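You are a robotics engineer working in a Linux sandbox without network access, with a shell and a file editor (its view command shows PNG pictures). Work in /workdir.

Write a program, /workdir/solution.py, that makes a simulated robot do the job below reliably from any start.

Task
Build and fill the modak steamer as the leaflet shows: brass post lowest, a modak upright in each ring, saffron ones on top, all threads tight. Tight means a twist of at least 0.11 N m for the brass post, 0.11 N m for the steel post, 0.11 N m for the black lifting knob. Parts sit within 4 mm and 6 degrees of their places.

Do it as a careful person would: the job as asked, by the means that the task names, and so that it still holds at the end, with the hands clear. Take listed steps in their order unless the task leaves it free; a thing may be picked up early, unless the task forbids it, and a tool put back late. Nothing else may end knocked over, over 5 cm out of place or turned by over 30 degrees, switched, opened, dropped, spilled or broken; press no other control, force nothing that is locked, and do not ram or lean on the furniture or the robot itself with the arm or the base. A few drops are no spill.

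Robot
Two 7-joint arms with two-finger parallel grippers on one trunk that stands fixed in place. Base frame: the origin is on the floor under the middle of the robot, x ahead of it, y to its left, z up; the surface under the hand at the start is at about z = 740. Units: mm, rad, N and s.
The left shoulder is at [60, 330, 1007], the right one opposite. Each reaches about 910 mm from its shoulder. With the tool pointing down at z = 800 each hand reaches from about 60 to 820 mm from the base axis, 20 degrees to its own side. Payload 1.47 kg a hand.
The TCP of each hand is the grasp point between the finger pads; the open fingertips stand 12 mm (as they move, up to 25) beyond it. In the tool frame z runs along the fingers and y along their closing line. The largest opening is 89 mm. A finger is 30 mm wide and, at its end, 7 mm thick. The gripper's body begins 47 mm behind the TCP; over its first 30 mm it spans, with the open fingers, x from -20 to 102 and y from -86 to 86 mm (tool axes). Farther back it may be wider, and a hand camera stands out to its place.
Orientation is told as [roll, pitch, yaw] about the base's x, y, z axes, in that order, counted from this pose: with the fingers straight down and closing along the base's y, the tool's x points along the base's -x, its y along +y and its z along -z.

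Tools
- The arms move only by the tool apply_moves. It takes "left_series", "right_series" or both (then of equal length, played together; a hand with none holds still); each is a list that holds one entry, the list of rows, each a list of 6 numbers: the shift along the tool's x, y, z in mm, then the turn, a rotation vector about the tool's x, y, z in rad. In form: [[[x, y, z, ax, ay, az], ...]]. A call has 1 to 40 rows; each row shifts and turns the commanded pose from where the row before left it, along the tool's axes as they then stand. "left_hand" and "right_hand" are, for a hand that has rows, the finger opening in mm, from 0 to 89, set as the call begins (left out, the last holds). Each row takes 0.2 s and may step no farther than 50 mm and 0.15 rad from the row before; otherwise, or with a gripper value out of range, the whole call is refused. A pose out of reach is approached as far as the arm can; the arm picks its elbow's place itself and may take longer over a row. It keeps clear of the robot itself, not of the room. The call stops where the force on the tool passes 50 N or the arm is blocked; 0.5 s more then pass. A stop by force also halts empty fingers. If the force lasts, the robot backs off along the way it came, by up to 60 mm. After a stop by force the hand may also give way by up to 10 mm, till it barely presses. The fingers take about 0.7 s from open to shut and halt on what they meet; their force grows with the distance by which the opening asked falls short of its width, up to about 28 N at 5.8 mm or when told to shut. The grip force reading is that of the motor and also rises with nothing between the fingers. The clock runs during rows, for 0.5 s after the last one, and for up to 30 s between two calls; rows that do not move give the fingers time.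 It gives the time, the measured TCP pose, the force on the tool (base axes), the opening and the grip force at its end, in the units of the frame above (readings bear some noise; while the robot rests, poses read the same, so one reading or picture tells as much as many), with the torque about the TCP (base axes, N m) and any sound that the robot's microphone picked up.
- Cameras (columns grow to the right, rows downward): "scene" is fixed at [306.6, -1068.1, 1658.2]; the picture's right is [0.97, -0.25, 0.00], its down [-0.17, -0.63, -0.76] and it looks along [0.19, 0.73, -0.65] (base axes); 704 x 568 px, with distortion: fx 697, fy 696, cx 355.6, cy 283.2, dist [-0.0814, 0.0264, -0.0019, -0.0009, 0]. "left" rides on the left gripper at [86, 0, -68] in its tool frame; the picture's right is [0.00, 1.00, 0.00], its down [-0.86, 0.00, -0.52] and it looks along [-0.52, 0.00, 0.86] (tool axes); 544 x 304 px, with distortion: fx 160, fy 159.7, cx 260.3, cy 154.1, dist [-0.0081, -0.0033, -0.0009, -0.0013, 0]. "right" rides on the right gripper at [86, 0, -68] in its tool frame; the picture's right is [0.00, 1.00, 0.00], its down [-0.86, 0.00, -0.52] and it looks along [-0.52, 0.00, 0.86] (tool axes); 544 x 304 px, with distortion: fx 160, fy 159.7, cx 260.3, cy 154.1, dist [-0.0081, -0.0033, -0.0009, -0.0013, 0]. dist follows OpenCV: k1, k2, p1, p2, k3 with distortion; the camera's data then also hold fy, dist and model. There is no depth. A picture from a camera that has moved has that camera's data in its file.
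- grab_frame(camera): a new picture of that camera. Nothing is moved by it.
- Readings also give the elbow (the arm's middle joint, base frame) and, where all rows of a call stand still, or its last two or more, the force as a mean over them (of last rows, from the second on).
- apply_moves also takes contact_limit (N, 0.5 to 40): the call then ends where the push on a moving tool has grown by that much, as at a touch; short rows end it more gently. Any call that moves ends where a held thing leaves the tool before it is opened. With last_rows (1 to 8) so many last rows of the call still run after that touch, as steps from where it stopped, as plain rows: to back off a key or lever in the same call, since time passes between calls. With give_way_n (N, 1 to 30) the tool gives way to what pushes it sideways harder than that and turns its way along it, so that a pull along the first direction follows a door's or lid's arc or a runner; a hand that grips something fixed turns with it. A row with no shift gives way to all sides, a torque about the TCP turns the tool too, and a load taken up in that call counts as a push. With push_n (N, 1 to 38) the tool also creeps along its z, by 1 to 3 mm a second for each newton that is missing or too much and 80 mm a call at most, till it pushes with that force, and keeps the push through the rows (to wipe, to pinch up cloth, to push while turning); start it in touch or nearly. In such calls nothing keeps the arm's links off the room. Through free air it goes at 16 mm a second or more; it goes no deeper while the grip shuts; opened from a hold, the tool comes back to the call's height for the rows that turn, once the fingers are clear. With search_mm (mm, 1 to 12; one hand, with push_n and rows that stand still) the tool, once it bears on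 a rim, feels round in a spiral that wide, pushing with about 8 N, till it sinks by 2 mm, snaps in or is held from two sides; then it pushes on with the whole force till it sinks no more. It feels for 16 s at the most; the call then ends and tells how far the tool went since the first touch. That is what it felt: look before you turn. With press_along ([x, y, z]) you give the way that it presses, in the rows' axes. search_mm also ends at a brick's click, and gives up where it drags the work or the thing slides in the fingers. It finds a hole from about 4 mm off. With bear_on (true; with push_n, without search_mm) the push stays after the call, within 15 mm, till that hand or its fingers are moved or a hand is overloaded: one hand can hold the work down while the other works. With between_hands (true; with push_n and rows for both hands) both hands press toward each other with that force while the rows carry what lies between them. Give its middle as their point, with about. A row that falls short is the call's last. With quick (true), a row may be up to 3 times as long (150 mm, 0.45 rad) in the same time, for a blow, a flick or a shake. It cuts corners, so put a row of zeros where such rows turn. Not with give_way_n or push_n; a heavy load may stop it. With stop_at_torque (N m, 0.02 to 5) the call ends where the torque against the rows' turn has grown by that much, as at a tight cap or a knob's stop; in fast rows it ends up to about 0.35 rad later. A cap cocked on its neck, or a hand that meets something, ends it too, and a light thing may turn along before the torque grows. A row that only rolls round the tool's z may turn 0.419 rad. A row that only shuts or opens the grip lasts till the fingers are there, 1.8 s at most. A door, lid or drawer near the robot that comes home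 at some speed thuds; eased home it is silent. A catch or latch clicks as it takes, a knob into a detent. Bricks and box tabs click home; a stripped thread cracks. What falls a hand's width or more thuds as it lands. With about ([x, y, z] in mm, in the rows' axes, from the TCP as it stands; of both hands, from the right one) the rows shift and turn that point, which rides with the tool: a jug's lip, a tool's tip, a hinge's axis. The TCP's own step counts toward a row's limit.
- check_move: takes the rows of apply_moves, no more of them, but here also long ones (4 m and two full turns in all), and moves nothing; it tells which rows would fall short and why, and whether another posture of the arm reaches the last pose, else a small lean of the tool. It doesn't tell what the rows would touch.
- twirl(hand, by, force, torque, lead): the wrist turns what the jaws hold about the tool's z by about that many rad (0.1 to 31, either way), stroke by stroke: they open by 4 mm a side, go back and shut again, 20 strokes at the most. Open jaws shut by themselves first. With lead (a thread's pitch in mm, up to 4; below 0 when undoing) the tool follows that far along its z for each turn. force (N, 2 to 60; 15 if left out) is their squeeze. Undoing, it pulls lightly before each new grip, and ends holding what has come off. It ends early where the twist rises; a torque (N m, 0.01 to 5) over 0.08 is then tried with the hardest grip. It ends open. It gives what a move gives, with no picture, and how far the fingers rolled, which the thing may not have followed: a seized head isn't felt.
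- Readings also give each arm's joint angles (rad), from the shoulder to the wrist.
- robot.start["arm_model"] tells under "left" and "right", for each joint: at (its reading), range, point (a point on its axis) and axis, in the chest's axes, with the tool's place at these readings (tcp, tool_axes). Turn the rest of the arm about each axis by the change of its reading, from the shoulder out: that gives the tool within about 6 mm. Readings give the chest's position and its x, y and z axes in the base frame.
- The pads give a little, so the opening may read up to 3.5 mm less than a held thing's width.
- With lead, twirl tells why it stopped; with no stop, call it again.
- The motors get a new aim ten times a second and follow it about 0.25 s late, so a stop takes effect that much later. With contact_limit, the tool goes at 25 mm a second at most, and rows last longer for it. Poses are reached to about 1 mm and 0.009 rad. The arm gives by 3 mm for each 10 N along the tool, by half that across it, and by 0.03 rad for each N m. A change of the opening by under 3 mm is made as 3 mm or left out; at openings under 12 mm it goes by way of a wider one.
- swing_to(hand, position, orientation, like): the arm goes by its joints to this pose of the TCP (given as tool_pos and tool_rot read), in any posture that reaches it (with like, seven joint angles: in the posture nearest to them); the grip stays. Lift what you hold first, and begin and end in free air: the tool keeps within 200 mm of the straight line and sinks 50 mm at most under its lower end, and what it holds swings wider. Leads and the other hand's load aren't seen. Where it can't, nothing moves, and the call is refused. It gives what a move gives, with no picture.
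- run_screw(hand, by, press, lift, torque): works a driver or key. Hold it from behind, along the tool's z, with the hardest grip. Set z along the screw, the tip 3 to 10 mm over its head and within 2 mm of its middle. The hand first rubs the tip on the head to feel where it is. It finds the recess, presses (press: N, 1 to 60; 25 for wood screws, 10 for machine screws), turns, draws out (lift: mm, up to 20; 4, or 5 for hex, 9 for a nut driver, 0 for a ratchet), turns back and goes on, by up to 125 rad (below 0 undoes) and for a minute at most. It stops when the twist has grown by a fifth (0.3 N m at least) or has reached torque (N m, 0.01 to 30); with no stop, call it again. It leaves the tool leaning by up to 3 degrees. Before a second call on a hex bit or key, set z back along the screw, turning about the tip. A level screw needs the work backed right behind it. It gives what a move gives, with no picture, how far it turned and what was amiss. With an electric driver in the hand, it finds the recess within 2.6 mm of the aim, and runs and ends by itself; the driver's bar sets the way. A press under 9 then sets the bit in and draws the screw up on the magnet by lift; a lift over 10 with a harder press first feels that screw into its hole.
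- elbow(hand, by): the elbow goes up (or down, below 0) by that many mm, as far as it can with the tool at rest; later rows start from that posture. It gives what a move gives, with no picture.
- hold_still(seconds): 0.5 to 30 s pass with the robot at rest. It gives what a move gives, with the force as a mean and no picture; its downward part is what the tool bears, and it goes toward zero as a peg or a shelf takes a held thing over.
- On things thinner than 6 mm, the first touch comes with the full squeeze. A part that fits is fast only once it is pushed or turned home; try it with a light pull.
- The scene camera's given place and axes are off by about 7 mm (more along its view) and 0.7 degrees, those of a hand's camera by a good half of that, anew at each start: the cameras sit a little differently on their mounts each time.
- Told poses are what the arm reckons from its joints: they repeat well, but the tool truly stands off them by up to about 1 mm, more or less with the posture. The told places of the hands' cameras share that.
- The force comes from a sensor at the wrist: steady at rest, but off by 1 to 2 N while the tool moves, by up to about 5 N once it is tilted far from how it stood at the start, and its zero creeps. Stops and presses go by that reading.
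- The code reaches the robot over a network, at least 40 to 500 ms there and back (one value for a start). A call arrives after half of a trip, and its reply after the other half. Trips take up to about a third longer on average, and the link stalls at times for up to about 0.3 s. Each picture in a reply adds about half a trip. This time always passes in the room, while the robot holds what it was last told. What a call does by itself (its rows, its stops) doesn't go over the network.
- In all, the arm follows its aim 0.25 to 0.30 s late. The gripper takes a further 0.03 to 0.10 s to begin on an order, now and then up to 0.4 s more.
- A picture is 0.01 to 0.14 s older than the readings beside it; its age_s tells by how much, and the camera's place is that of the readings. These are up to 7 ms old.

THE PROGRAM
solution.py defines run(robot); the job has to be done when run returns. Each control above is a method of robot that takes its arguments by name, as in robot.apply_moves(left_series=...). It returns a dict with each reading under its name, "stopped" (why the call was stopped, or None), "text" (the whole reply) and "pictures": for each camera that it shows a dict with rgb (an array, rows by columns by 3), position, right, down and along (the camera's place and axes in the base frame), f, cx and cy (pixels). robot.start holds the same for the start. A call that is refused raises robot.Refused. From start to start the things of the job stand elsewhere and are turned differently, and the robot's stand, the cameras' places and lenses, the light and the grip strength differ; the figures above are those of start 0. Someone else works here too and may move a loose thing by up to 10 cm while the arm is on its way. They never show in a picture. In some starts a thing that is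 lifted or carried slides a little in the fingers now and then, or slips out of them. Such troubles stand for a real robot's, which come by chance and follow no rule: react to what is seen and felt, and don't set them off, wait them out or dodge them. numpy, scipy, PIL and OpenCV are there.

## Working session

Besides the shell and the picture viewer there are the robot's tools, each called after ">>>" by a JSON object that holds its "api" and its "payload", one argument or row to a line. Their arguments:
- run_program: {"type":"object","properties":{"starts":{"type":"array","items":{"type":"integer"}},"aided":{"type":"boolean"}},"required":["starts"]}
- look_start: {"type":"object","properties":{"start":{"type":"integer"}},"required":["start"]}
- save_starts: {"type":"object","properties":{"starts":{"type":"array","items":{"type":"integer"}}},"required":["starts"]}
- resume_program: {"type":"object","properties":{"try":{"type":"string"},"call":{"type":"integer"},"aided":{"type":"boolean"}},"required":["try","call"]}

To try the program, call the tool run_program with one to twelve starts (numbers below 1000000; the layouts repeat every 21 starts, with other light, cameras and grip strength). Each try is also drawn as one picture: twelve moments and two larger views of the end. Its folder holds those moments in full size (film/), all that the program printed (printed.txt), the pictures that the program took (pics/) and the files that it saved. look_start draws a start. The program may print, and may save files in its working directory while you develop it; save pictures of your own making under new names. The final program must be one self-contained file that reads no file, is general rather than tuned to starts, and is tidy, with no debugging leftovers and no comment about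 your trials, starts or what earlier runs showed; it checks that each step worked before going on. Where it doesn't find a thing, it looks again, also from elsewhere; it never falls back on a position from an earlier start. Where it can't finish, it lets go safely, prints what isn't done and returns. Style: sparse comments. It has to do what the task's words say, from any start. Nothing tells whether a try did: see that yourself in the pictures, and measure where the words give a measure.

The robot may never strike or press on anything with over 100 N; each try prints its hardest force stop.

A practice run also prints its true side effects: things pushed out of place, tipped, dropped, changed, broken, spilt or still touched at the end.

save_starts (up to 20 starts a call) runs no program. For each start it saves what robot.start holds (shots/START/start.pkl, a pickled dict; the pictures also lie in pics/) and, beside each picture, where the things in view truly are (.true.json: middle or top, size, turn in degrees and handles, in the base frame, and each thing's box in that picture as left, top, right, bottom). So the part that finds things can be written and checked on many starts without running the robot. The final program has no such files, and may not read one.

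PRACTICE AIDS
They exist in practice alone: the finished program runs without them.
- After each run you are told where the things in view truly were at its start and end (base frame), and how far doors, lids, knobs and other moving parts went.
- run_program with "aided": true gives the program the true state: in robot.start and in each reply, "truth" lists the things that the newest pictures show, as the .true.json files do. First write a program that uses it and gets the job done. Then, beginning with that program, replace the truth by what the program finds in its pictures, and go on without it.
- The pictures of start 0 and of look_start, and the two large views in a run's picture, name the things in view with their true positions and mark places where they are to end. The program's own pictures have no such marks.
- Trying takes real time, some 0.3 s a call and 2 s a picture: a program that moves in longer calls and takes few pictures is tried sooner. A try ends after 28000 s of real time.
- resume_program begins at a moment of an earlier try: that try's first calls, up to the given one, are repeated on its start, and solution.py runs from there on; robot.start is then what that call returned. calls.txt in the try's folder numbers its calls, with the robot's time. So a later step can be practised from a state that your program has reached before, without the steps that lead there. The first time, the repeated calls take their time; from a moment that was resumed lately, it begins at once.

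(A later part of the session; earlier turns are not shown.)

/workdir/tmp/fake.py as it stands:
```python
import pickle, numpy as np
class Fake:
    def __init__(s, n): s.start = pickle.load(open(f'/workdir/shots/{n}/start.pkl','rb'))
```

```bash
cd /workdir && cat src/d_scene.py
```

```text
# ---------------------------------------------------------------- the table and what is known of it

LEVEL = (0, 1, 5)


class Workshop:
    def __init__(self, robot):
        self.arms = [Arm(robot, "left"), Arm(robot, "right")]
        self.things, self.scenery = [], np.ones(GRID.shape[:2], bool)
        self.top = None
        self.rod, self.filled, self.built = None, [], []
        self.working = self.arms[0]
        self.doubts = []

    def stack_parts(self):
        if self.top is None:
            return []
        height = self.top[2, 3] - TABLE
        parts = surface([[(84, -height), (84, 24 - height), (79, 15)], [(2.5, 0), (2.5, 14)]], self.top)
        standing = [(MODAK, RINGS[ring]) for ring in self.filled] + ([(SOLIDS[self.rod], 0)] if self.rod else [])
        return parts + [points for solid, at in standing for points in surface(solid, self.top @ pose(at + FLOOR * UP))]

    def ground(self, *without, storeys=0):
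        """What stands on the table; with storeys, the stack is as high as it will be then, and a little wider."""
        far = self.scenery & (GRID[..., 0] > 780)
        heights = np.where(far, np.minimum(10 + 1.6 * CELL * far.cumsum(axis=0), 280), 45 * self.scenery)
        heights = heights.astype(np.float32)
        parts = self.stack_parts()
        if parts:
            raise_to(heights, parts[0])
            heights[np.linalg.norm(GRID - self.top[:2, 3], axis=2) < 78] = self.top[2, 3] - TABLE + FLOOR + 1
        if parts and storeys:
            top = pose(at_height(self.top[:3, 3], BOSS + (storeys - 1) * STOREY))
            parts += surface([[(96, 15)], [(78, 45)], [(27, 74)]], top)
        for points in parts[1:] + [p for thing in self.things if thing not in without for p in thing.parts]:
            raise_to(heights, points)
        return Ground(heights)

    def note(self, pictures):
        """Brings the list of things up to date wherever the pictures show the table."""
        chart = Chart(pictures, self.stack_parts())
        found, rest = things_in(chart)
        for old, new in itertools.product(self.things, found):
            if {old.kind, new.kind} == {"base", "plate"} and apart(old.at, new.at) < 12:
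                new.kind = old.kind
        room = cv2.distanceTransform((chart.seen & ~rest).astype(np.uint8), cv2.DIST_L2, 5) * CELL
        self.things = found + [old for old in self.things if old.level > TABLE
                               or room[tuple(cell_of(old.at))] < 0.6 * old.radius
                               and all(apart(old.at, new.at) > 0.5 * max(old.radius, new.radius) for new in found)]
        if self.top is not None:
            self.things = [thing for thing in self.things if thing.level > TABLE or apart(thing.at, self.top[:3, 3]) > 86]
        self.scenery &= rest | ~chart.seen
        return chart, rest

    def survey(self, arm, pictures=None):
        if pictures is None:
            rows = (600, 340, 80) if arm.shoulder[1] > 0 else (-460, -190)
            spots = [(x, y, TABLE) for k, y in enumerate(rows) for x in (400, 630, 850)[::1 - 2 * (k % 2)]]
            ground = self.ground()
            pictures = [p for p in (arm.look(np.array(spot), [320], ground, (0, -30, 30)) for spot in spots) if p]
        chart, rest = self.note(pictures)
        self.scenery[chart.seen] = rest[chart.seen]
        patches, _ = ndimage.label(self.scenery)
        self.scenery &= np.bincount(patches.ravel())[patches] * CELL ** 2 > 1000
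        return pictures

    def take_turn(self, arm):
        """Sends the other arm out of the way, and gives this one a fresh posture if it needs one."""
        for other in self.arms:
            if other is not arm and not other.parked:
                other.park(self.ground())
        self.working = arm
        if not arm.parked and (not arm.calibrated or abs(arm.joints[2]) > 0.75):
            arm.park(self.ground())

    def calibrate(self, arm, plate):
        """Finds how the hand's camera really sits, from a plate's holes seen from all round."""
        sightings, turns, ground = [], [], self.ground()
        for spin, distance in ((-120, 200), (-80, 150), (-40, 220), (0, 150), (40, 220), (80, 150), (120, 200)):
            picture = arm.look(plate[:3, 3], [distance], ground, [spin])
            guesses = [shifted(plate, dz * UP) for dz in range(-18, 19, 3)]
            found = picture and find_plate(picture, guesses, range(0, 180, 2), 36)
            if found and len(found[1]) >= 18:
                if sightings and found[0][:3, 0] @ seen[:3, 0] < 0:
                    found = found[0], found[1] * [-1, -1, 1], found[2]
                else:
                    seen = pose(at_height(found[0][:3, 3], plate[2, 3]), about(UP, heading_of(found[0][:3, 0])))
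                sightings.append((picture, *found[1:]))
                turns.append(spin)
        if len(turns) >= 3 and np.ptp(turns) >= 80:
            mount, miss = solve_mount(sightings, seen)
            if miss < 0.6:
                arm.mount, arm.calibrated = mount, True
        return arm.calibrated

    def ready(self, arm):
        self.take_turn(arm)
        if arm.calibrated:
            return
        pictures = self.survey(arm)
        plates = [thing.frame for thing in self.things if thing.kind == "plate"]
        plates += [] if self.top is None else [self.top]
        for plate in sorted(plates, key=lambda T: abs(apart(T[:3, 3], arm.shoulder) - 520))[:2]:
            if self.calibrate(arm, plate):
                self.survey(arm, pictures)
                return
        raise Trouble(f"found no plate to check the {arm.side} camera on")

    def resurvey(self):
        for arm in self.arms:
            if arm.calibrated:
                self.take_turn(arm)
                self.survey(arm)

    def nearest_arm(self, p):
        return min((arm for arm in self.arms if arm.calibrated), key=lambda arm: apart(arm.shoulder, p))

    def measure(self, picture, thing):
        """The thing as a close picture shows it, or None if it does not look like one."""
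        hidden = self.stack_parts() + [points for other in self.things for points in other.parts]

        def fitted(guesses, penalty=lambda _: 0.0):
            best, misfit = min((fit_outline(picture, guess, hidden) for guess in guesses),
                               key=lambda c: c[1] + penalty(c[0]))
            return best if misfit < 0.3 else None

        def lying(headings):
            return [Thing(thing.kind, thing.at, heading, True) for heading in headings]

        if thing.kind in ("plate", "base"):
            found = find_plate(picture, [pose(at_height(thing.at, TABLE))], range(0, 180, 2), 14, LEVEL)
            if found and len(found[1]) >= 16:
                return Thing("plate", found[0][:2, 3], heading_of(found[0][:3, 0]))
            if thing.kind == "plate" and (self.top is not None or self.of_kind("base")):
                return None
            return fitted([Thing("base", thing.at)])
        if thing.kind in RODS:
            return fitted([Thing(thing.kind, thing.at)] + lying((thing.heading, thing.heading + 180)))
        upright = fitted([Thing(thing.kind, thing.at)])
        if upright and find_pleats(picture, upright.frame[:3, 3], 3) is not None:
            return upright
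        return fitted(lying(range(0, 360, 45)), partial(unevenness, picture))

    def of_kind(self, kind):
        return [thing for thing in self.things if thing.kind == kind]

    def doubted(self, thing):
        return sum(kind == thing.kind and apart(at, thing.at) < 30 for kind, at in self.doubts)

    def search(self, kind):
        """Looks over the table again, and then closely at whatever may have been mistaken, till a thing of that kind shows."""
        def missing():
            return all(self.doubted(thing) for thing in self.of_kind(kind))

        if missing():
            self.find_fallen(kind)
        for thing in [thing for thing in self.things if thing.kind in (*RODS, "other")]:
            if missing():
                arm = self.nearest_arm(thing.at)
                self.take_turn(arm)
                self.glance(arm, thing.at, (190, 240, 300))
        if not self.of_kind(kind):
            raise Trouble(f"found no {kind}")

    def glance(self, arm, at, distances, turns=ALL_ROUND):
        picture = arm.look(at_height(at, TABLE + 12), distances, self.ground(), turns)
        if picture:
            self.note([picture])
        return picture

    def inspect(self, arm, thing):
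        """Looks at a thing from close by, following it if it has been moved."""
        if thing.level > TABLE:
            return thing

        def nearest(within):
            return min((other for other in self.of_kind(thing.kind) if apart(other.at, thing.at) < within),
                       key=lambda other: apart(other.at, thing.at), default=None)

        near = (190, 240, 300) if thing.radius > 50 or thing.kind in RODS and not thing.lying else (150, 190, 240, 300)
        for turns in (ALL_ROUND, ALL_ROUND, (-110, -70, 70, 110), (-25, 25)):
            picture = self.glance(arm, thing.at, near, turns)
            found = picture and nearest(25)
            if found:
                self.things.remove(found)
                exact = self.measure(picture, found)
                self.things.append(exact or found)
                if exact and exact.kind == thing.kind:
                    return exact
                if exact:
                    break
            self.glance(arm, thing.at, (310, 270), turns)
            if not nearest(140):
                break
            thing = nearest(140)
        self.doubts.append((thing.kind, thing.at))
        raise Trouble(f"lost sight of the {thing.kind}")

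    def find_stack(self, arm, beside=0):
        """Measures where the top plate is now; gives the picture."""
        for distances, aside in (((160, 190, 230, 280), beside), ((260, 220), 0), ((190, 230), 0)):
            picture = arm.look(self.top[:3, 3], distances, self.ground(), beside=aside)
            if picture is None:
                continue
            near = find_plate(picture, [self.top], np.arange(-12, 12.1, 1.5), 10, LEVEL)
            found = near or find_plate(picture, [self.top], range(-90, 90, 2), 115, LEVEL)
            if found and len(found[1]) >= (10 if near else 14):
                self.top = found[0]
                if near:
                    return picture
        raise Trouble("cannot make out the top plate")

    def ring_offset(self, arm, ring, picture, enough):
        """How far the modak stands from the middle of its ring, or None if none is seen upright there."""
        foot = placed(self.top, RINGS[ring] + FLOOR * UP)
        offset = find_pleats(picture, foot, 6)
        if offset is not None and np.linalg.norm(offset) < enough:
            return offset
        for turns in ((0, 45, -45), (90, -90, 135, -135)):
            picture = arm.look(foot, (160, 190, 230), self.ground(), turns)
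            closer = picture and find_pleats(picture, foot, 15)
            if closer is not None:
                return closer
        return offset

    def check_rings(self, arm, newest=3.4):
        """Tells whether every filled ring holds an upright modak; one that does not counts as empty again."""
        picture, filled = self.find_stack(arm), list(self.filled)
        for ring in filled:
            allowed = newest if ring == filled[-1] else 3.4
            offset = self.ring_offset(arm, ring, picture, allowed)
            if offset is None or np.linalg.norm(offset) > allowed:
                self.give_up_ring(ring, offset)
        return filled == self.filled

    def give_up_ring(self, ring, offset):
        """Counts a ring as empty, and its modak as loose if it is known where it stands."""
        self.filled.remove(ring)
        kind, foot = self.built.pop(), placed(self.top, RINGS[ring] + FLOOR * UP)
        if offset is not None:
            self.things.append(Thing(kind, foot[:2] + offset, level=foot[2]))

    @property
    def strays(self):
        return [thing for thing in self.things if thing.level > TABLE]

    def lacking(self, kind):
        return kind in STOCK and len(self.of_kind(kind)) + self.built.count(kind) < STOCK[kind]

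    def find_fallen(self, kind):
        """Looks for things of that kind that have fallen: on the table, and then on the top plate."""
        self.things = [thing for thing in self.things if thing.level == TABLE]
        self.resurvey()
        if self.top is None:
            return
        arm = self.nearest_arm(self.top[:3, 3])
        self.take_turn(arm)
        if self.rod:
            self.check_rings(arm)
        if not self.lacking(kind):
            return
        pictures = [picture for turns in ((-120, -80), (0, -30, 30), (120, 80))
                    if (picture := arm.look(self.top[:3, 3], (170, 200, 240), self.ground(), turns))]
        while pictures and self.lacking(kind):
            others = self.stack_parts()[1:] + [points for thing in self.strays for points in thing.parts]
            stray, score = find_stray(pictures, kind, self.top, others)
            if score < 0.3:
                return
            for picture in pictures if stray.solid is MODAK else ():
                offset = find_pleats(picture, at_height(stray.at, stray.level), 12)
                if offset is not None:
                    stray = Thing(kind, stray.at + offset, level=stray.level)
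                    break
            self.things.append(stray)

    def free_spots(self, thing, arms, need, clear_of=None):
        """Places on the table with room round them, in easy reach of all these arms."""
        room = cv2.distanceTransform((self.ground(thing).heights == 0).astype(np.uint8), cv2.DIST_L2, 5) * CELL
        fine = room > need
        if clear_of:
            fine &= np.linalg.norm(GRID - clear_of.at, axis=2) > 140 + thing.radius + clear_of.radius
        for arm in arms:
            fine &= np.abs(np.linalg.norm(GRID - arm.shoulder[:2], axis=2) - 525) < 125
        score = np.where(fine, np.minimum(room, need + 45) - 0.08 * np.linalg.norm(GRID - thing.at, axis=2), -np.inf)
        spots = []
        while len(spots) < 6 and np.isfinite(score.max()):
            spots.append(GRID[np.unravel_index(score.argmax(), score.shape)])
            score[np.linalg.norm(GRID - spots[-1], axis=2) < 70] = -np.inf
        return spots
```

```bash
cd /workdir && cat src/e_job.py; cat dev/log.py; cat dev/e14.py; cat tmp/ed.py
```

```text
# ---------------------------------------------------------------- the job

PECKS = sorted((1.4 * (i * toward(0) + j * toward(60)) for i in range(-2, 3) for j in range(-2, 3) if abs(i + j) < 3),
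               key=np.linalg.norm)


@dataclass
class Plan:
    arm: Arm
    hold: Hold
    relay: Thing = None


class Job(Workshop):
    def pick_poses(self, arm, hold, ground, bare):
        thing = hold.thing
        frames = ([thing.frame] if thing.lying else spins(thing.frame, 90) if thing.solid is PLATE
                  else spins(replace(thing, heading=arm.outward(thing.at)).frame))
        return arm.approaches(hold, frames, ground, bare, False)

    def place_poses(self, arm, hold, frames, ground):
        return arm.approaches(hold, frames, ground, ground, True)

    def ways(self, thing, most=50):
        return itertools.product(holds(thing, most), sorted(self.arms, key=lambda arm: arm is not self.working))

    def picks(self, thing, ground, bare, most=50):
        """The holds and arms with which a thing can be picked up, the best first."""
        return ((hold, arm) for hold, arm in self.ways(thing, most) if self.pick_poses(arm, hold, ground, bare))

    def plan(self, thing, frames):
        """How to get a thing into one of the frames: straight there, or else first to another place on the table."""
        ground, bare = self.ground(), self.ground(thing)
        upright, most = Thing(thing.kind, thing.at), 30 if thing.solid is MODAK else 16
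        for hold, arm in () if thing.lying else self.picks(thing, ground, bare, most):
            if self.place_poses(arm, hold, frames, bare):
                return Plan(arm, hold)
        placer = next((arm for hold, arm in self.ways(upright, most) if self.place_poses(arm, hold, frames, bare)), None)
        if placer is None:
            raise Trouble(f"cannot reach the place for the {thing.kind}")
        picks = [(hold, arm) for hold, arm in self.picks(thing, ground, bare) if not hold.rough]
        need = upright.radius + (45 if thing.kind in RODS else 24)
        for company in ([placer], []) if thing.lying else ([placer],):
            spots = {arm: self.free_spots(thing, [arm] + company, need) for arm in self.arms}
            for hold, arm in picks:
                for relay in (Thing(thing.kind, spot) for spot in spots[arm]):
                    if self.place_poses(arm, hold, relay.frames, bare):
                        return Plan(arm, hold, relay)
        return self.plan_aside(thing)

    def plan_aside(self, thing, clear_of=None):
        """How to move a thing to a place where it is easy to get at, however high the stack grows."""
        ground, bare, later = self.ground(), self.ground(thing), self.ground(thing, storeys=3)

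        @cache
        def relays(arm):
            places = [Thing(thing.kind, spot, arm.outward(spot) + swing, thing.lying)
                      for spot in self.free_spots(thing, [arm], thing.radius + 32, clear_of)
                      for swing in ((180, 135, 225, 90, 270) if thing.lying else (0,))]
            return [relay for relay in places if any(self.pick_poses(arm, hold, later, later) for hold in handy(relay))]

        return next((Plan(arm, hold, relay) for hold, arm in self.picks(thing, ground, bare) for relay in relays(arm)
                     if self.place_poses(arm, hold, relay.frames, bare)), None)

    def obstacle(self, thing):
        """A neighbour that can be moved and keeps the hand from a thing."""
        others = sorted((other for other in self.things if other is not thing and other.kind in SOLIDS
                         and other.kind != "base" and apart(other.at, thing.at) < 260),
                        key=lambda other: apart(other.at, thing.at) - other.radius)
        for n in range(1, len(others) + 1):
            if any(self.picks(thing, self.ground(*others[:n]), self.ground(thing, *others[:n]))):
                movable = next((other for other in others[n - 1::-1] + others[n:] if self.plan_aside(other, thing)), None)
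                if movable:
                    return movable
                break
        raise Trouble(f"cannot get at the {thing.kind}")

    def shut_out(self, storeys):
        """The things that would be hard to get at once the stack is that high."""
        later = self.ground(*self.things, storeys=storeys)

        def hard(thing):
            return all(hold.rough for hold, _ in itertools.islice(self.picks(thing, later, later), 1))

        return [thing for thing in self.things if thing.kind in SOLIDS
                and (hard(thing) or thing.lying and hard(replace(thing, heading=thing.heading + 180)))]

    def come_over(self, arm, options, ground):
        for _ in range(2 if options else 0):
            for T, hover in options[:5]:
                if arm.travel(hover, ground, [T]):
                    return T, hover
            arm.park(ground)
        raise Trouble("found no clear way")

    def pick(self, arm, hold):
        thing, ground, bare = hold.thing, self.ground(), self.ground(hold.thing)
        arm.grip(hold.opening)
        T, hover = self.come_over(arm, self.pick_poses(arm, hold, ground, bare), ground)
        if not still_there(arm.picture(), thing):
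            raise Trouble(f"the {thing.kind} has moved")
        if thing.kind in RODS and not thing.lying:
            self.centre(arm, hold, T, bare)
        self.come_down(arm, T)
        if not arm.squeeze(hold):
            arm.grip(hold.opening)
            self.doubts.append((thing.kind, thing.at))
            raise Trouble(f"missed the {thing.kind}")
        arm.take(hold)
        self.things.remove(thing)
        arm.move(hover, 15)
        if not arm.holding:
            raise Trouble(f"the {thing.kind} slipped out")

    def come_down(self, arm, T):
        if arm.lower(T, 3, 5) > 3:
            raise Trouble("the fingers met something")

    def centre(self, arm, hold, T, bare):
        """Pinches a standing rod crosswise first, so that it ends in the middle of the pads."""
        for angle in (90, -90):
            turns = [swung(T, hold.thing.frame[:3, 3], about(UP, a)) for a in np.linspace(0, angle, 13)]
            over = [shifted(S, (arm.aim[2, 3] - T[2, 3]) * UP) for S in turns]
            if arm.trace(arm.joints, over + turns[::-1]) is not None and all(
                    hand_clear(S, bare, hold.opening) for S in turns):
                arm.play(over)
                self.come_down(arm, turns[-1])
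                arm.grip(0)
                arm.grip(hold.opening)
                arm.play(turns[::-1])
                return

    def let_go(self, arm, hover):
        arm.grip(arm.hold.parting)
        arm.take(None)
        arm.move(shifted(arm.aim, (hover[2, 3] - arm.aim[2, 3]) * UP), 15)

    def set_down(self, arm, frames):
        ground = self.ground()
        T, hover = self.come_over(arm, self.place_poses(arm, arm.hold, frames, ground), ground)
        arm.lower(shifted(T, 12 * UP), 3, 5)
        if arm.lower(shifted(T, -4 * UP), 1.5 if arm.hold.soft else 2.5, 1) > 19:
            raise Trouble(f"the {arm.hold.thing.kind} touched down too early")
        self.let_go(arm, hover)

    def put_on_table(self, arm, relay):
        self.glance(arm, relay.at, (200, 260))
        if any(apart(other.at, relay.at) < other.radius + relay.radius for other in self.things):
            raise Trouble("the spot is no longer free")
        self.set_down(arm, relay.frames)
        self.things.append(relay)

    def take_up(self, thing, arm, planner, make_room=True):
        """Picks up a thing as planned after a close look, first moving any neighbour that is in the way."""
        for _ in range(7):
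            self.ready(arm)
            thing = self.inspect(arm, thing)
            plan = planner(thing)
            if plan and plan.arm is arm:
                self.pick(arm, plan.hold)
                return plan
            if plan:
                arm = plan.arm
            elif make_room:
                self.move_aside(self.obstacle(thing), thing)
            else:
                break
        raise Trouble(f"cannot get at the {thing.kind}")

    def move_aside(self, thing, clear_of=None):
        plan = self.take_up(thing, self.nearest_arm(thing.at), lambda seen: self.plan_aside(seen, clear_of), not clear_of)
        self.put_on_table(plan.arm, plan.relay)

    def clear_plate(self):
        """Takes all that is loose on the top plate down to the table, with any modak that is in the way."""
        while self.strays:
            movable = next((stray for stray in self.strays if self.plan_aside(stray)), None)
            if movable:
                self.move_aside(movable)
            elif self.filled:
                nearest = min(self.filled, key=lambda ring: apart(placed(self.top, RINGS[ring]), self.strays[0].at))
                self.give_up_ring(nearest, np.zeros(2))
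            else:
                raise Trouble(f"cannot get the {self.strays[0].kind} off the top plate")

    def choose(self, kind, frames):
        """The thing of that kind to take next, and the arm to look at it with."""
        self.search(kind)
        things = sorted(self.of_kind(kind), key=lambda thing: (
            thing.level == TABLE, self.doubted(thing),
            3 * min(apart(thing.at, frames[0][:3, 3]), 200) + apart(thing.at, self.nearest_arm(thing.at).shoulder)))
        for thing in things if SOLIDS[kind] is MODAK else ():
            plan = self.plan(thing, frames)
            if plan:
                return thing, plan.arm
        return things[0], self.nearest_arm(things[0].at)

    def fetch(self, kind, frames):
        """Picks up a thing of that kind in a way that suits the frames; gives the arm that holds it."""
        thing, arm = self.choose(kind, frames)
        for _ in range(5):
            plan = self.take_up(thing, arm, lambda seen: self.plan(seen, frames))
            if plan.relay is None:
                return plan.arm
            self.put_on_table(plan.arm, plan.relay)
            thing = plan.relay
            arm = (self.plan(thing, frames) or plan).arm
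        raise Trouble(f"could not get a good hold of the {kind}")

    def seat(self, arm, T, offsets, sink):
        """Lowers the load till it has sunk over the stud, trying the offsets in turn; T is its final pose."""
        on_stud = (14 if (T @ np.linalg.inv(arm.hold.grip))[2, 3] < BOSS + 20 else 12) - FLOOR * (arm.hold.thing.kind in RODS)
        for offset in offsets:
            aim = shifted(T, offset)
            arm.lower(shifted(aim, (on_stud + 5) * UP), 3, 5)
            height = arm.lower(shifted(aim, -3 * UP), 2.5, 1) - 3
            if height < on_stud - sink:
                return
            if height > 27:
                break
            # A rod that has slid down in the fingers meets the stud earlier.
            on_stud = max(on_stud, height)
            arm.move(shifted(aim, max(height + 10, on_stud + 5) * UP))
        raise Trouble(f"the {arm.hold.thing.kind} did not go over the stud")

    def plate_in_hand(self, arm):
        """Measures how the plate hangs in the fingers; gives its pose."""
        picture = arm.picture()
        T, tips = picture.tool @ np.linalg.inv(arm.hold.grip), placed(picture.tool, [0, 0, 19])
        guesses = [shifted(swung(T, tips, about(picture.tool[:3, 0], a) @ about(picture.tool[:3, 1], b)), -drop * UP)
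                   for a in range(-20, 21, 4) for b in (-10, -5, 0, 5, 10) for drop in (0, 5)]
        found = find_plate(picture, guesses, [yaw + quarter for yaw in range(-9, 10, 3) for quarter in (0, 90)], 14)
        if not found or len(found[1]) < 20:
            raise Trouble("cannot make out the plate in the hand")
        arm.hold.grip = np.linalg.inv(found[0]) @ picture.tool
        arm.take(arm.hold)
        return found[0]

    def find_base(self):
        for _ in range(2):
            for dish in self.of_kind("base") + self.of_kind("plate"):
                arm = self.nearest_arm(dish.at)
                self.ready(arm)
                try:
                    self.inspect(arm, dish)
                except Trouble:
                    pass
                if len(self.of_kind("base")) == 1:
                    return self.of_kind("base")[0]
            self.resurvey()
        raise Trouble("found no base")

    def add_plate(self):
        def frames():
            # Tightening the next rod drags an upper plate round a little, so it is set ahead by that much.
            return spins(pose(at_height(base.at, BOSS)) if base else self.top @ pose(STOREY * UP, about(UP, 8)), 90)

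        self.clear_plate()
        base = self.find_base() if self.top is None else None
        arm = self.fetch("plate", frames())
        self.plate_in_hand(arm)
        if base:
            base = self.inspect(arm, base)
        else:
            self.find_stack(arm)
        ground = self.ground()
        T, hover = self.come_over(arm, self.place_poses(arm, arm.hold, frames(), ground), ground)
        goal = T @ np.linalg.inv(arm.hold.grip)
        self.plate_in_hand(arm)
        arm.move(shifted(goal @ arm.hold.grip, hover[:3, 3] - T[:3, 3]))
        self.seat(arm, goal @ arm.hold.grip, PECKS, 7)
        if self.plate_in_hand(arm)[2, 3] > goal[2, 3] + 6:
            raise Trouble("the plate rests on the stud")
        self.let_go(arm, hover)
        self.things = [thing for thing in self.things if thing is not base]
        self.top, self.rod, self.filled = goal, None, []

    def add_rod(self, kind):
        def frames():
            return spins(shifted(self.top, FLOOR * UP))

        self.clear_plate()
        arm = self.fetch(kind, frames())
        self.find_stack(arm, beside=110)
        hold, ground = arm.hold, self.ground()
        T, hover = self.come_over(arm, self.place_poses(arm, hold, frames(), ground), ground)
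        self.seat(arm, T, [PECKS[0], 7 * toward(heading_of(T[:3, 1]))] + PECKS, 3.3)
        self.rod = kind
        self.built.append(kind)
        arm.take(None)
        try:
            Screwing(arm, hold, shifted(T, 4 * UP), ground).run()
        finally:
            arm.grip(hold.opening)
        arm.move(hover, 15)

    def add_modak(self, kind):
        def frames():
            return spins(self.top @ pose(RINGS[ring] + FLOOR * UP))

        if [(stray.kind, stray.lying) for stray in self.strays] != [(kind, False)]:
            self.clear_plate()
        ring = min(set(range(4)) - set(self.filled), key=lambda ring: (
            [apart(stray.at, placed(self.top, RINGS[ring])) for stray in self.strays], -placed(self.top, RINGS[ring])[0]))
        if self.strays and not self.plan(self.strays[0], frames()):
            self.clear_plate()
        arm = self.fetch(kind, frames())
        again = arm.hold.thing.level > TABLE
        self.find_stack(arm)
        self.set_down(arm, frames())
        self.filled.append(ring)
        self.built.append(kind)
        if not self.check_rings(arm, 3.4 if again else 2.8):
            if self.lacking(kind):
                self.find_fallen(kind)
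            raise Trouble("a modak does not stand in the middle of its ring")

    def fill(self, kind, count):
        while len(self.filled) < count:
            self.add_modak(kind)

    def put_back(self, arm):
        thing = arm.hold.thing
        for spot in [thing.at] * (thing.level == TABLE) + self.free_spots(thing, [arm], thing.radius + 25):
            with suppress(Trouble):
                return self.put_on_table(arm, replace(thing, at=spot, level=TABLE, prop=0.0))
            arm.rise(30)
            if not arm.holding:
                return None
        with suppress(Trouble):
            arm.lower(pose(at_height(arm.aim[:3, 3], TABLE), arm.aim[:3, :3]), 2.5, 3)
        return None

    def recover(self):
        """Puts back whatever is in the hand and gets clear."""
        arm = self.working
        arm.rise(50)
        if arm.holding:
            self.put_back(arm)
        if arm.hold:
            kind = arm.hold.thing.kind
            arm.grip(arm.hold.opening)
            arm.take(None)
            arm.rise(60)
            self.find_fallen(kind)
        elif any(self.doubted(stray) for stray in self.strays):
            self.find_fallen(self.strays[0].kind)

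    def attempt(self, name, step, tries=8):
        for _ in range(tries):
            try:
                step()
                return True
            except Trouble as trouble:
                print(f"{name}: {trouble}")
                with suppress(Trouble):
                    self.recover()
                if isinstance(trouble, Stuck):
                    break
        return False

    def look_ahead(self, storeys):
        tried = []
        for _ in range(10):
            thing = next((thing for thing in self.shut_out(storeys) if sum(apart(at, thing.at) < 15 for at in tried) < 2), None)
            if thing is None:
                return
            tried.append(thing.at)
            self.attempt(f"moving the {thing.kind} clear of the stack", partial(self.move_aside, thing), 1)

    def steps(self):
        yield "look over the left side", partial(self.ready, self.arms[0])
        for storey, (rod, colour) in enumerate(zip(RODS, ("white", "white", "saffron")), 1):
            plate = f"plate {storey}", self.add_plate
            room = f"make way for storey {storey}", partial(self.look_ahead, storey)
            yield from (plate, ("look over the right side", partial(self.ready, self.arms[1])), room) if storey == 1 else (
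                room, plate)
            yield rod, partial(self.add_rod, rod)
            for n in range(1, 5):
                yield f"{colour} modak {n} on plate {storey}", partial(self.fill, f"{colour} modak", n)


def run(robot):
    job = Job(robot)
    left = list(itertools.dropwhile(lambda step: job.attempt(*step), job.steps()))
    with suppress(Trouble):
        job.working.park(job.ground())
    print("not done: " + "; ".join(name for name, _ in left) if left else "the steamer is built and filled")


def _instrument():
    import pickle, functools, traceback, re, time
    global run, fit_outline, find_plate, find_stray
    np.set_printoptions(precision=2, suppress=True, linewidth=220)
    import builtins
    def brief(*a, **k):
        if k or len(a) > 1: return builtins.print(*a, **k)
        s = re.sub(r'stopped in row \d+ \(.* hand\): the held thing.*', 'SLIP', str(a[0])).replace('white ', 'w').replace('saffron ', 's').replace(' on plate ', '/')
        builtins.print(s[-700:] if 'line ' in s else s[:70])
    globals()['print'] = brief
    out = open('log.txt', 'w'); st = dict(n=0, pics=0, depth=0, ctx=[], shots=[], t=0)
    def say(*a): print(' ' * st['depth'], *a, file=out, flush=True, sep=' ')
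    globals()['say'] = say; globals()['ST'] = st
    def short(x):
        if isinstance(x, Thing): return '%s@%.1f,%.1f h%.0f%s' % (x.kind, x.at[0], x.at[1], x.heading, ' lying' * int(x.lying))
        if isinstance(x, Arm): return x.side
        if isinstance(x, Hold): return 'hold(%s w%.0f)' % (short(x.thing), x.width)
        if isinstance(x, Plan): return 'plan(%s tilt %.0f w%.0f -> %s)' % (x.arm.side, math.degrees(math.acos(min(1, -(x.hold.thing.frame @ x.hold.grip)[2, 2]))), x.hold.width, short(x.relay))
        if isinstance(x, np.ndarray) and x.shape == (4, 4): return 'T%s%s' % (x[:3, 3], Rotation.from_matrix(x[:3, :3] @ (DOWN if x[2, 2] < 0 else np.eye(3))).as_euler('xyz', degrees=True).round(1))
        if isinstance(x, (str, int, float, bool, type(None), np.floating, np.bool_)): return str(x)
        if isinstance(x, tuple): return '(' + ' '.join(map(short, x)) + ')'
        if isinstance(x, np.ndarray) and x.size < 4: return str(x)
        return '.'
    globals()['short'] = short
    class Proxy:
        def __init__(s, r): s.r = r; s.start = r.start; s.Refused = r.Refused
        def __getattr__(s, name):
            def call(**k):
                st['n'] += 1
                r = getattr(s.r, name)(**k)
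                h = k.get('hand') or k.get('camera') or ('left' if 'left_series' in k else 'right')
                if name == 'grab_frame': st['pics'] += 1; say('#%d pic %d' % (st['n'], st['pics'])); return r
                o = {a: (round(b, 2) if isinstance(b, float) else b) for a, b in k.items() if 'series' not in a and a not in ('press_along', 'like', 'position', 'orientation')}
                extra = [l for l in r['text'].split('\n') if 'sound' in l or 'heard' in l]
                say('#%d' % st['n'], name[:5], h[0], len(k.get(h + '_series', [[]])[0]), o or '', r[h + '_tool_pos'], 'F', r[h + '_force'], 'Tz', r[h + '_torque'][2], 'w', r[h + '_grip_width'], r[h + '_grasp_force'], 't%.0f' % r['t'], ('STOP ' + r['stopped'][:110]) if r['stopped'] else '', *extra)
                st['t'] = r['t']
                return r
            return call
    def wrap(cls, name):
        f = getattr(cls, name)
        @functools.wraps(f)
        def g(self, *a, **k):
            say('>', name, *map(short, a)); st['depth'] += 1; st['ctx'].append(name)
            try: r = f(self, *a, **k)
            except Trouble as e: say('!!', e); raise
            finally: st['depth'] -= 1; st['ctx'].pop()
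            if r is not None: say('<', name, short(r))
            if name == 'find_stack': say('  top', short(self.top))
            return r
        setattr(cls, name, g)
    for n in 'clear_plate survey calibrate find_fallen check_rings ring_offset obstacle move_aside look_ahead plan_aside put_back inspect find_stack plan pick centre let_go set_down put_on_table fetch seat plate_in_hand add_plate add_rod screw add_modak recover check_modak check_height tighten'.split():
        if hasattr(Job, n): wrap(Job, n)
    wrap(Arm, 'park'); wrap(Screwing, 'run'); wrap(Screwing, 'tighten')
    fo, fp, pic = fit_outline, find_plate, Arm.picture
    def fit_outline(p, t, h):
        r = fo(p, t, h); say('fit', short(r[0]), '%.3f' % r[1]); return r
    def find_plate(*a, **k):
        r = fp(*a, **k); say('holes', r and (len(r[1]), short(r[0]))); return r
    fs = find_stray
    def find_stray(*a):
        r = fs(*a); say('stray', short(r[0]), '%.2f' % r[1]); return r
    def picture(self):
        p = pic(self); j = st.get('job')
        st['shots'].append(dict(call=st['n'], ctx=list(st['ctx']), side=self.side, tool=p.tool, opening=p.opening, load=p.load, mount=self.mount, top=j and j.top, above=j and (j.rod, list(j.filled), list(j.built)), things=j and [(t.kind, t.at, t.heading, t.lying, t.level, t.prop) for t in j.things]))
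        return p
    Arm.picture = picture
    init = Job.__init__
    def init2(self, robot): init(self, robot); st['job'] = self
    Job.__init__ = init2
    real = run
    def run(robot):
        try: real(Proxy(robot))
        except Exception: traceback.print_exc(file=out); print(traceback.format_exc()[-700:])
        finally:
            np.savez_compressed('scenery.npz', s=st['job'].scenery)
            pickle.dump(st['shots'], open('shots.pkl', 'wb')); out.close()
            print('calls', st['n'], 'pics', st['pics'], 't', st['t'])


_instrument()


def _inject():
    rng = np.random.default_rng(); done = set()
    def drop(job, arm, p, tag):
        ground = job.ground()
        for z in range(0, 200, 15):
            for _ in range(4):
                R = about(toward(rng.uniform(0, 360)), rng.uniform(0, 45)) @ arm.aim[:3, :3]
                T = pose(p + z * UP, R)
                if arm.stance(T, ground, arm.opening, arm.load, True) and arm.travel(T, ground):
                    arm.grip(62); raise Trouble('DROP ' + tag)
    sd, seat = Job.set_down, Job.seat
    def set_down(self, arm, frames):
        if frames[0][2, 3] > TABLE + 25 and arm.hold.soft and sum(map(bool, done)) < 6 and (len(self.built), 0) not in done:
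            done.add((len(self.built), 0)); u = rng.random()
            if u < 0.85: drop(self, arm, self.top[:3, 3] + rng.uniform(35, 60) * toward(rng.uniform(0, 360)) + 60 * UP, 'plate')
            else:
                s = self.free_spots(arm.hold.thing, [arm], 70)
                if s: drop(self, arm, at_height(s[0], 880), 'table')
        return sd(self, arm, frames)
    def seat2(self, arm, T, *a):
        k = arm.hold.thing.kind
        if k in RODS[:2] and k not in done and rng.random() < 0.5:
            done.add(k); arm.move(shifted(arm.aim, 40 * toward(rng.uniform(0, 360)))); arm.grip(60); raise Trouble('DROP rod')
        return seat(self, arm, T, *a)
    Job.set_down, Job.seat = set_down, seat2
    st = Job.steps
    Job.steps = lambda self: itertools.islice(st(self), 9)


_inject()
def sub(f, old, new):
    s=open(f).read(); assert s.count(old)==1,(f,old,s.count(old)); open(f,'w').write(s.replace(old,new))
def span(f, a, b, new):
    s=open(f).read(); i=s.index(a); j=s.index(b,i) if b else len(s); open(f,'w').write(s[:i]+new+s[j:])
A,V,W,H,C,D,S,J=['/workdir/src/'+n+'.py' for n in 'a_geometry b_vision b_world b_xholds c_arm d_scene d_screw e_job'.split()]
```

```bash
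cd /workdir && ls runs | tail -20; ls runs/031* ; cat tmp/lg.sh; cat tmp/pv.py; cat tmp/off.py; cat tmp/scr.py
```

```text
027_start2
027_start4
028_start1
028_start2
028_start3
028_start4
028_start6
028_start7
029_start3
029_start5
029_start8
029_start9
030_start3
030_start5
030_start8
030_start9
031_start10
031_start11
031_start12
031_start14
runs/031_start10:
calls.txt
film
film.png
log.txt
pics
printed.txt
scenery.npz
shots.pkl
solution.py

runs/031_start11:
calls.txt
film
film.png
log.txt
pics
printed.txt
scenery.npz
shots.pkl
solution.py

runs/031_start12:
calls.txt
film
film.png
log.txt
pics
printed.txt
scenery.npz
shots.pkl
solution.py

runs/031_start14:
calls.txt
film
film.png
log.txt
pics
printed.txt
scenery.npz
shots.pkl
solution.py
#!/bin/bash
# lg.sh run pattern nth before after [width]
n=$(grep -n "$2" runs/$1/log.txt | sed -n "$3p" | cut -d: -f1); sed -n "$((n-$4)),$((n+$5))p" runs/$1/log.txt | sed "s/^ *//; s/apply //; s/stopped in row/row/; s/(.* hand): the //; s/'//g; s/contact_limit/cl/; s/stop_at_torque/tq/; s/  */ /g; s/ Tz [-0-9.]*//; s/left_hand\|right_hand/h/" | cut -c1-${6:-125}
exec(open('/workdir/tmp/off.py').read())
# pv.py run pic pic ... (1-based as in the log) ; run can repeat
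ims=[];run=None
for a in sys.argv[1:]:
    if 'start' in a: run='/workdir/runs/'+a; fs=[f for f in sorted(glob.glob(run+'/pics/*.png'),key=lambda f:int(os.path.basename(f).split('_')[0])) if '/000_' not in f]
    else:
        im=cv2.imread(fs[int(a)-1]); cv2.putText(im,run.split('/')[-1]+' '+a,(4,296),0,.5,(0,0,255)); ims.append(im)
c=min(3,len(ims)) if len(ims)!=4 else 2
while len(ims)%c: ims.append(ims[0]*0)
cv2.imwrite('/workdir/tmp/o.png',np.vstack([np.hstack(ims[i:i+c]) for i in range(0,len(ims),c)]))
import sys,time,glob,json,pickle,os
sys.path.insert(0,'/workdir/tmp')
from fake import Fake
for f in sorted(glob.glob('/workdir/src/*.py')): exec(compile(open(f).read(),f,'exec'))
np.set_printoptions(precision=2, suppress=True, linewidth=200)
CAMR=np.array([[0,1,0],[-0.856,0,-0.517],[-0.517,0,0.856]]).T
class FakeArm:
    def __init__(s,side): s.side=side; s.mount=np.eye(4); s.opening=89; s.tool=np.eye(4)
def load(f, arm, opening=89):
    d=json.load(open(f[:-4]+'.json')); d['rgb']=cv2.imread(f)[:,:,::-1].copy()
    R=np.array([d['right'],d['down'],d['along']]).T@CAMR.T
    arm.tool=pose(np.array(d['position'])-R@CAMERA,R); arm.opening=opening
    p=Picture(d,arm); p.name=f; return p
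def load_run(run):
    arms={s:FakeArm(s) for s in('left','right')}
    return [load(f,arms[f.split('_')[-1][:-4]]) for f in sorted(glob.glob(run+'/pics/*.png')) if '/000_' not in f and 'scene' not in f], arms
def truth(s):
    t=json.load(open(f'/workdir/shots/{s%21}/pics/000_scene.true.json'))
    return t if isinstance(t,list) else t.get('things',t)
def top(im): return np.ascontiguousarray(im[::-1,::-1])
def load_cal(run):
    ps,arms=load_run(run); m,log=pickle.load(open(run+'/log.pkl','rb'))
    for s in arms: arms[s].mount=m[s]
    return ps,arms,log
def surveys(ps): return [p for p in ps if p.told[2,3]>1010]
def shots(run):
    """pictures of a logged run, with context"""
    S=pickle.load(open(run+'/shots.pkl','rb')); fs=[f for f in sorted(glob.glob(run+'/pics/*.png'),key=lambda f:int(os.path.basename(f).split('_')[0])) if '/000_' not in f]
    assert len(fs)==len(S),(len(fs),len(S)); out=[]; last={s['side']:s['mount'] for s in S}
    for f,s in zip(fs,S):
        a=FakeArm(s['side']); a.mount=last[s['side']]; a.tool=s['tool']; a.load=s['load']; a.read=lambda n,s=s:s['opening']
        d=json.load(open(f[:-4]+'.json')); d['rgb']=cv2.imread(f)[:,:,::-1].copy()
        p=Picture(d,a); p.name=f; p.info=s; out.append(p)
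    return out
def job_at(run,p):
    """a Job as it was when a picture was taken"""
    j=Job.__new__(Job); s=p.info; j.things=[Thing(*t) for t in s['things']]; j.top=s['top']; j.doubts=[]; j.rod,j.filled,j.built=s['above'] if isinstance(s['above'],tuple) else (next(('knob' if len(so)==3 else 'steel post' for so,at in s['above'] if apart(at,(0,0))<5),None),[int(np.argmin([apart(at,r) for r in RINGS])) for so,at in s['above'] if apart(at,(0,0))>5],[]); j.scenery=np.load(run+'/scenery.npz')['s']
    class R: start=Fake(int(run.split('start')[-1])%21).start
    j.arms=[Arm(R,'left'),Arm(R,'right')]; j.working=j.arms[0]
    for a in j.arms: a.calibrated=True
    return j
def chart_view(j,ps,c,r=200,k=2):
    ch=Chart(ps,j.stack_parts()); th,rest=things_in(ch); (i0,j0),(i1,j1)=cell_of(np.array(c[:2])-r),cell_of(np.array(c[:2])+r)
    a=ch.rgb.clip(0,255).astype(np.uint8)[...,::-1].copy(); b=np.dstack([(ch.cover*200).astype(np.uint8)]*3); b[rest,2]=255; b[~ch.seen]=(90,0,0)
    return np.hstack([cv2.resize(top(x[i0:i1,j0:j1]),(400,400),interpolation=cv2.INTER_NEAREST) for x in(a,b)]),[(t.kind,t.at.round(),round(t.heading),t.lying) for t in th if apart(t.at,c)<r]
import sys,re
for run in sys.argv[1:]:
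    on=False
    for l in open(f'/workdir/runs/{run}/log.txt'):
        if '> seat' in l: seat=[]; on='seat'
        elif '> run' in l: on=True; print('\n'+run,'seat',*seat,end=' : ')
        elif on and ('> add_' in l or '!!' in l or '> let_go' in l):
            if '!!' in l: print(l.strip()[:40])
            on=False
        elif on and ' F ' in l:
            m=re.search(r"apply . (\d+) (\{.*?\})? ?\[(.*?)\] F \[(.*?)\] Tz (\S+) w (\S+)",l)
            if not m: continue
            n,o,p,F,T,w=m.groups(); o=o or ''; fz=F.split(',')[2].strip(); z=p.split(',')[2].strip()
            if on=='seat': seat+=[z] if '2.5' in o else []
            elif 'push_n' in o: print(f"{'S' if 'STOP' in l else ''}{n}:{T}/{float(fz):.0f}",end=' ')
            if 'sound' in l or 'heard' in l: print(l[-60:])
print()
```

```bash
cd /workdir && cat runs/031_start12/printed.txt; tmp/lg.sh 031_start12 '> plate_in_hand' 1 16 45 140
```

```text
plate 1: SLIP
plate 1: the plate did not go over the stud
plate 1: missed the plate
plate 1: the plate did not go over the stud
plate 1: the plate did not go over the stud
plate 1: the plate did not go over the stud
plate 1: the plate did not go over the stud
plate 1: found no clear way
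not done: plate 1; look over the right side; make way for storey 1; br
calls 458 pics 95 t 676.0
> fetch plate .
> inspect left plate@484.1,250.7 h0
#39 l 8 [414.8, 262.6, 857.7] F [0.0, -0.6, -0.4] w 88.9 0.1 t69 
#40 pic 17
holes (40, T[483.37 250.93 740. ][ 0. 0. 112.8])
< inspect plate@483.4,250.9 h113
> plan plate@483.4,250.9 h113 .
< plan plan(left tilt 0 w3 -> None)
> pick left hold(plate@483.4,250.9 h113 w3)
#41 l 4 {h: 20.2} [415.0, 262.4, 857.8] F [0.1, -0.6, -0.4] w 20.2 0.1 t71 
#42 l 5 [511.8, 321.5, 796.7] F [-0.4, 0.1, -0.4] w 20.2 0.2 t73 
#43 pic 18
#44 l 6 {cl: 3} [511.7, 321.6, 770.7] F [0.0, -0.1, 0.1] w 20.2 0.1 t74 
#45 l 4 {h: 0.0} [511.9, 321.3, 772.1] F [-0.2, 0.8, 1.2] w 3.2 20.4 t76 
#46 l 2 [512.1, 321.8, 797.5] F [-0.2, -0.5, -2.5] w 3.6 21.2 t77 
< fetch left
> plate_in_hand left
#47 pic 19
holes (40, T[485.17 252.46 760.69][ -2.6 -3.2 113.1])
< plate_in_hand T[485.17 252.46 760.69][ -2.6 -3.2 113.1]
> inspect left base@612.8,37.5 h0
#48 l 14 [551.2, 68.9, 857.9] F [-0.3, -0.9, -1.9] w 4.3 21.9 t82 
#49 pic 20
holes None
fit base@612.4,37.2 h0 0.040
< inspect base@612.4,37.2 h0
#50 l 6 [665.6, 92.3, 829.8] F [-0.3, -0.6, -0.8] w 2.9 20.5 t84 
> plate_in_hand left
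#51 pic 21
holes (39, T[609.11 41.65 787.79][ 1.3 -6.9 87.1])
< plate_in_hand T[609.11 41.65 787.79][ 1.3 -6.9 87.1]
#52 l 2 [665.3, 95.2, 835.5] F [-0.8, -1.5, -1.6] w 3.2 20.3 t86 
> seat left T[665.42 95.32 808.44][ 8.1 6.3 138. ] . 7
#53 l 2 {cl: 3} [665.4, 95.2, 826.8] F [-1.3, -1.6, -1.5] w 3.2 20.6 t87 
#54 l 22 {cl: 2.5} [666.0, 95.3, 819.3] F [0.3, 0.2, -0.4] w 2.9 19.9 t89 STOP row 10 force on the tool changed by as much as was asked; the
#55 l 1 [664.7, 94.9, 829.0] F [-0.9, -0.6, -0.1] w 0.0 18.2 t90 STOP row 1 held thing left the tool; the commanded pose is now the measured
!! row 1 held thing left the tool; the commanded pose is now the measured one
!! row 1 held thing left the tool; the commanded pose is now the measured one
> recover
#56 l 5 [665.1, 94.7, 879.4] F [-0.3, -0.1, -0.2] w 0.0 19.0 t92 
#57 l 4 {h: 20.2} [665.1, 94.8, 879.2] F [-0.2, -0.2, -0.5] w 20.2 0.1 t94 
#58 l 6 [664.8, 94.5, 938.7] F [-0.3, -0.4, -0.6] w 20.2 0.0 t96 
> find_fallen plate
> survey left
#59 l 4 {h: 89.0} [664.9, 94.6, 938.6] F [-0.4, -0.3, -0.6] w 88.9 0.1 t98 
#60 l 15 [345.3, 557.0, 974.7] F [0.1, -0.6, -0.3] w 88.9 0.1 t101 
#61 pic 22
#62 l 7 [567.7, 570.4, 974.0] F [0.0, -0.4, -0.6] w 88.9 0.1 t103 
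#63 pic 23
#64 l 7 [754.0, 567.5, 963.1] F [-0.1, -1.5, -0.8] w 88.9 0.0 t106 
#65 pic 24
#66 l 8 [781.1, 339.3, 974.4] F [-0.2, -0.6, -0.5] w 88.9 0.1 t108 
#67 pic 25
#68 l 7 [560.9, 339.2, 974.5] F [-0.1, -0.4, -0.4] w 88.9 0.0 t110 
#69 pic 26
#70 l 8 [330.6, 338.1, 974.6] F [-0.2, -0.4, -0.8] w 88.9 0.0 t112 
#71 pic 27
#72 l 8 [344.5, 120.4, 974.4] F [-0.4, -0.5, -0.4] w 88.9 0.1 t115 
#73 pic 28
#74 l 7 [567.6, 108.0, 974.7] F [-0.3, -0.9, -0.7] w 88.9 0.0 t117 
#75 pic 29
#76 l 7 [753.5, 110.5, 963.3] F [-0.3, -0.4, -0.4] w 88.9 0.0 t119 
```

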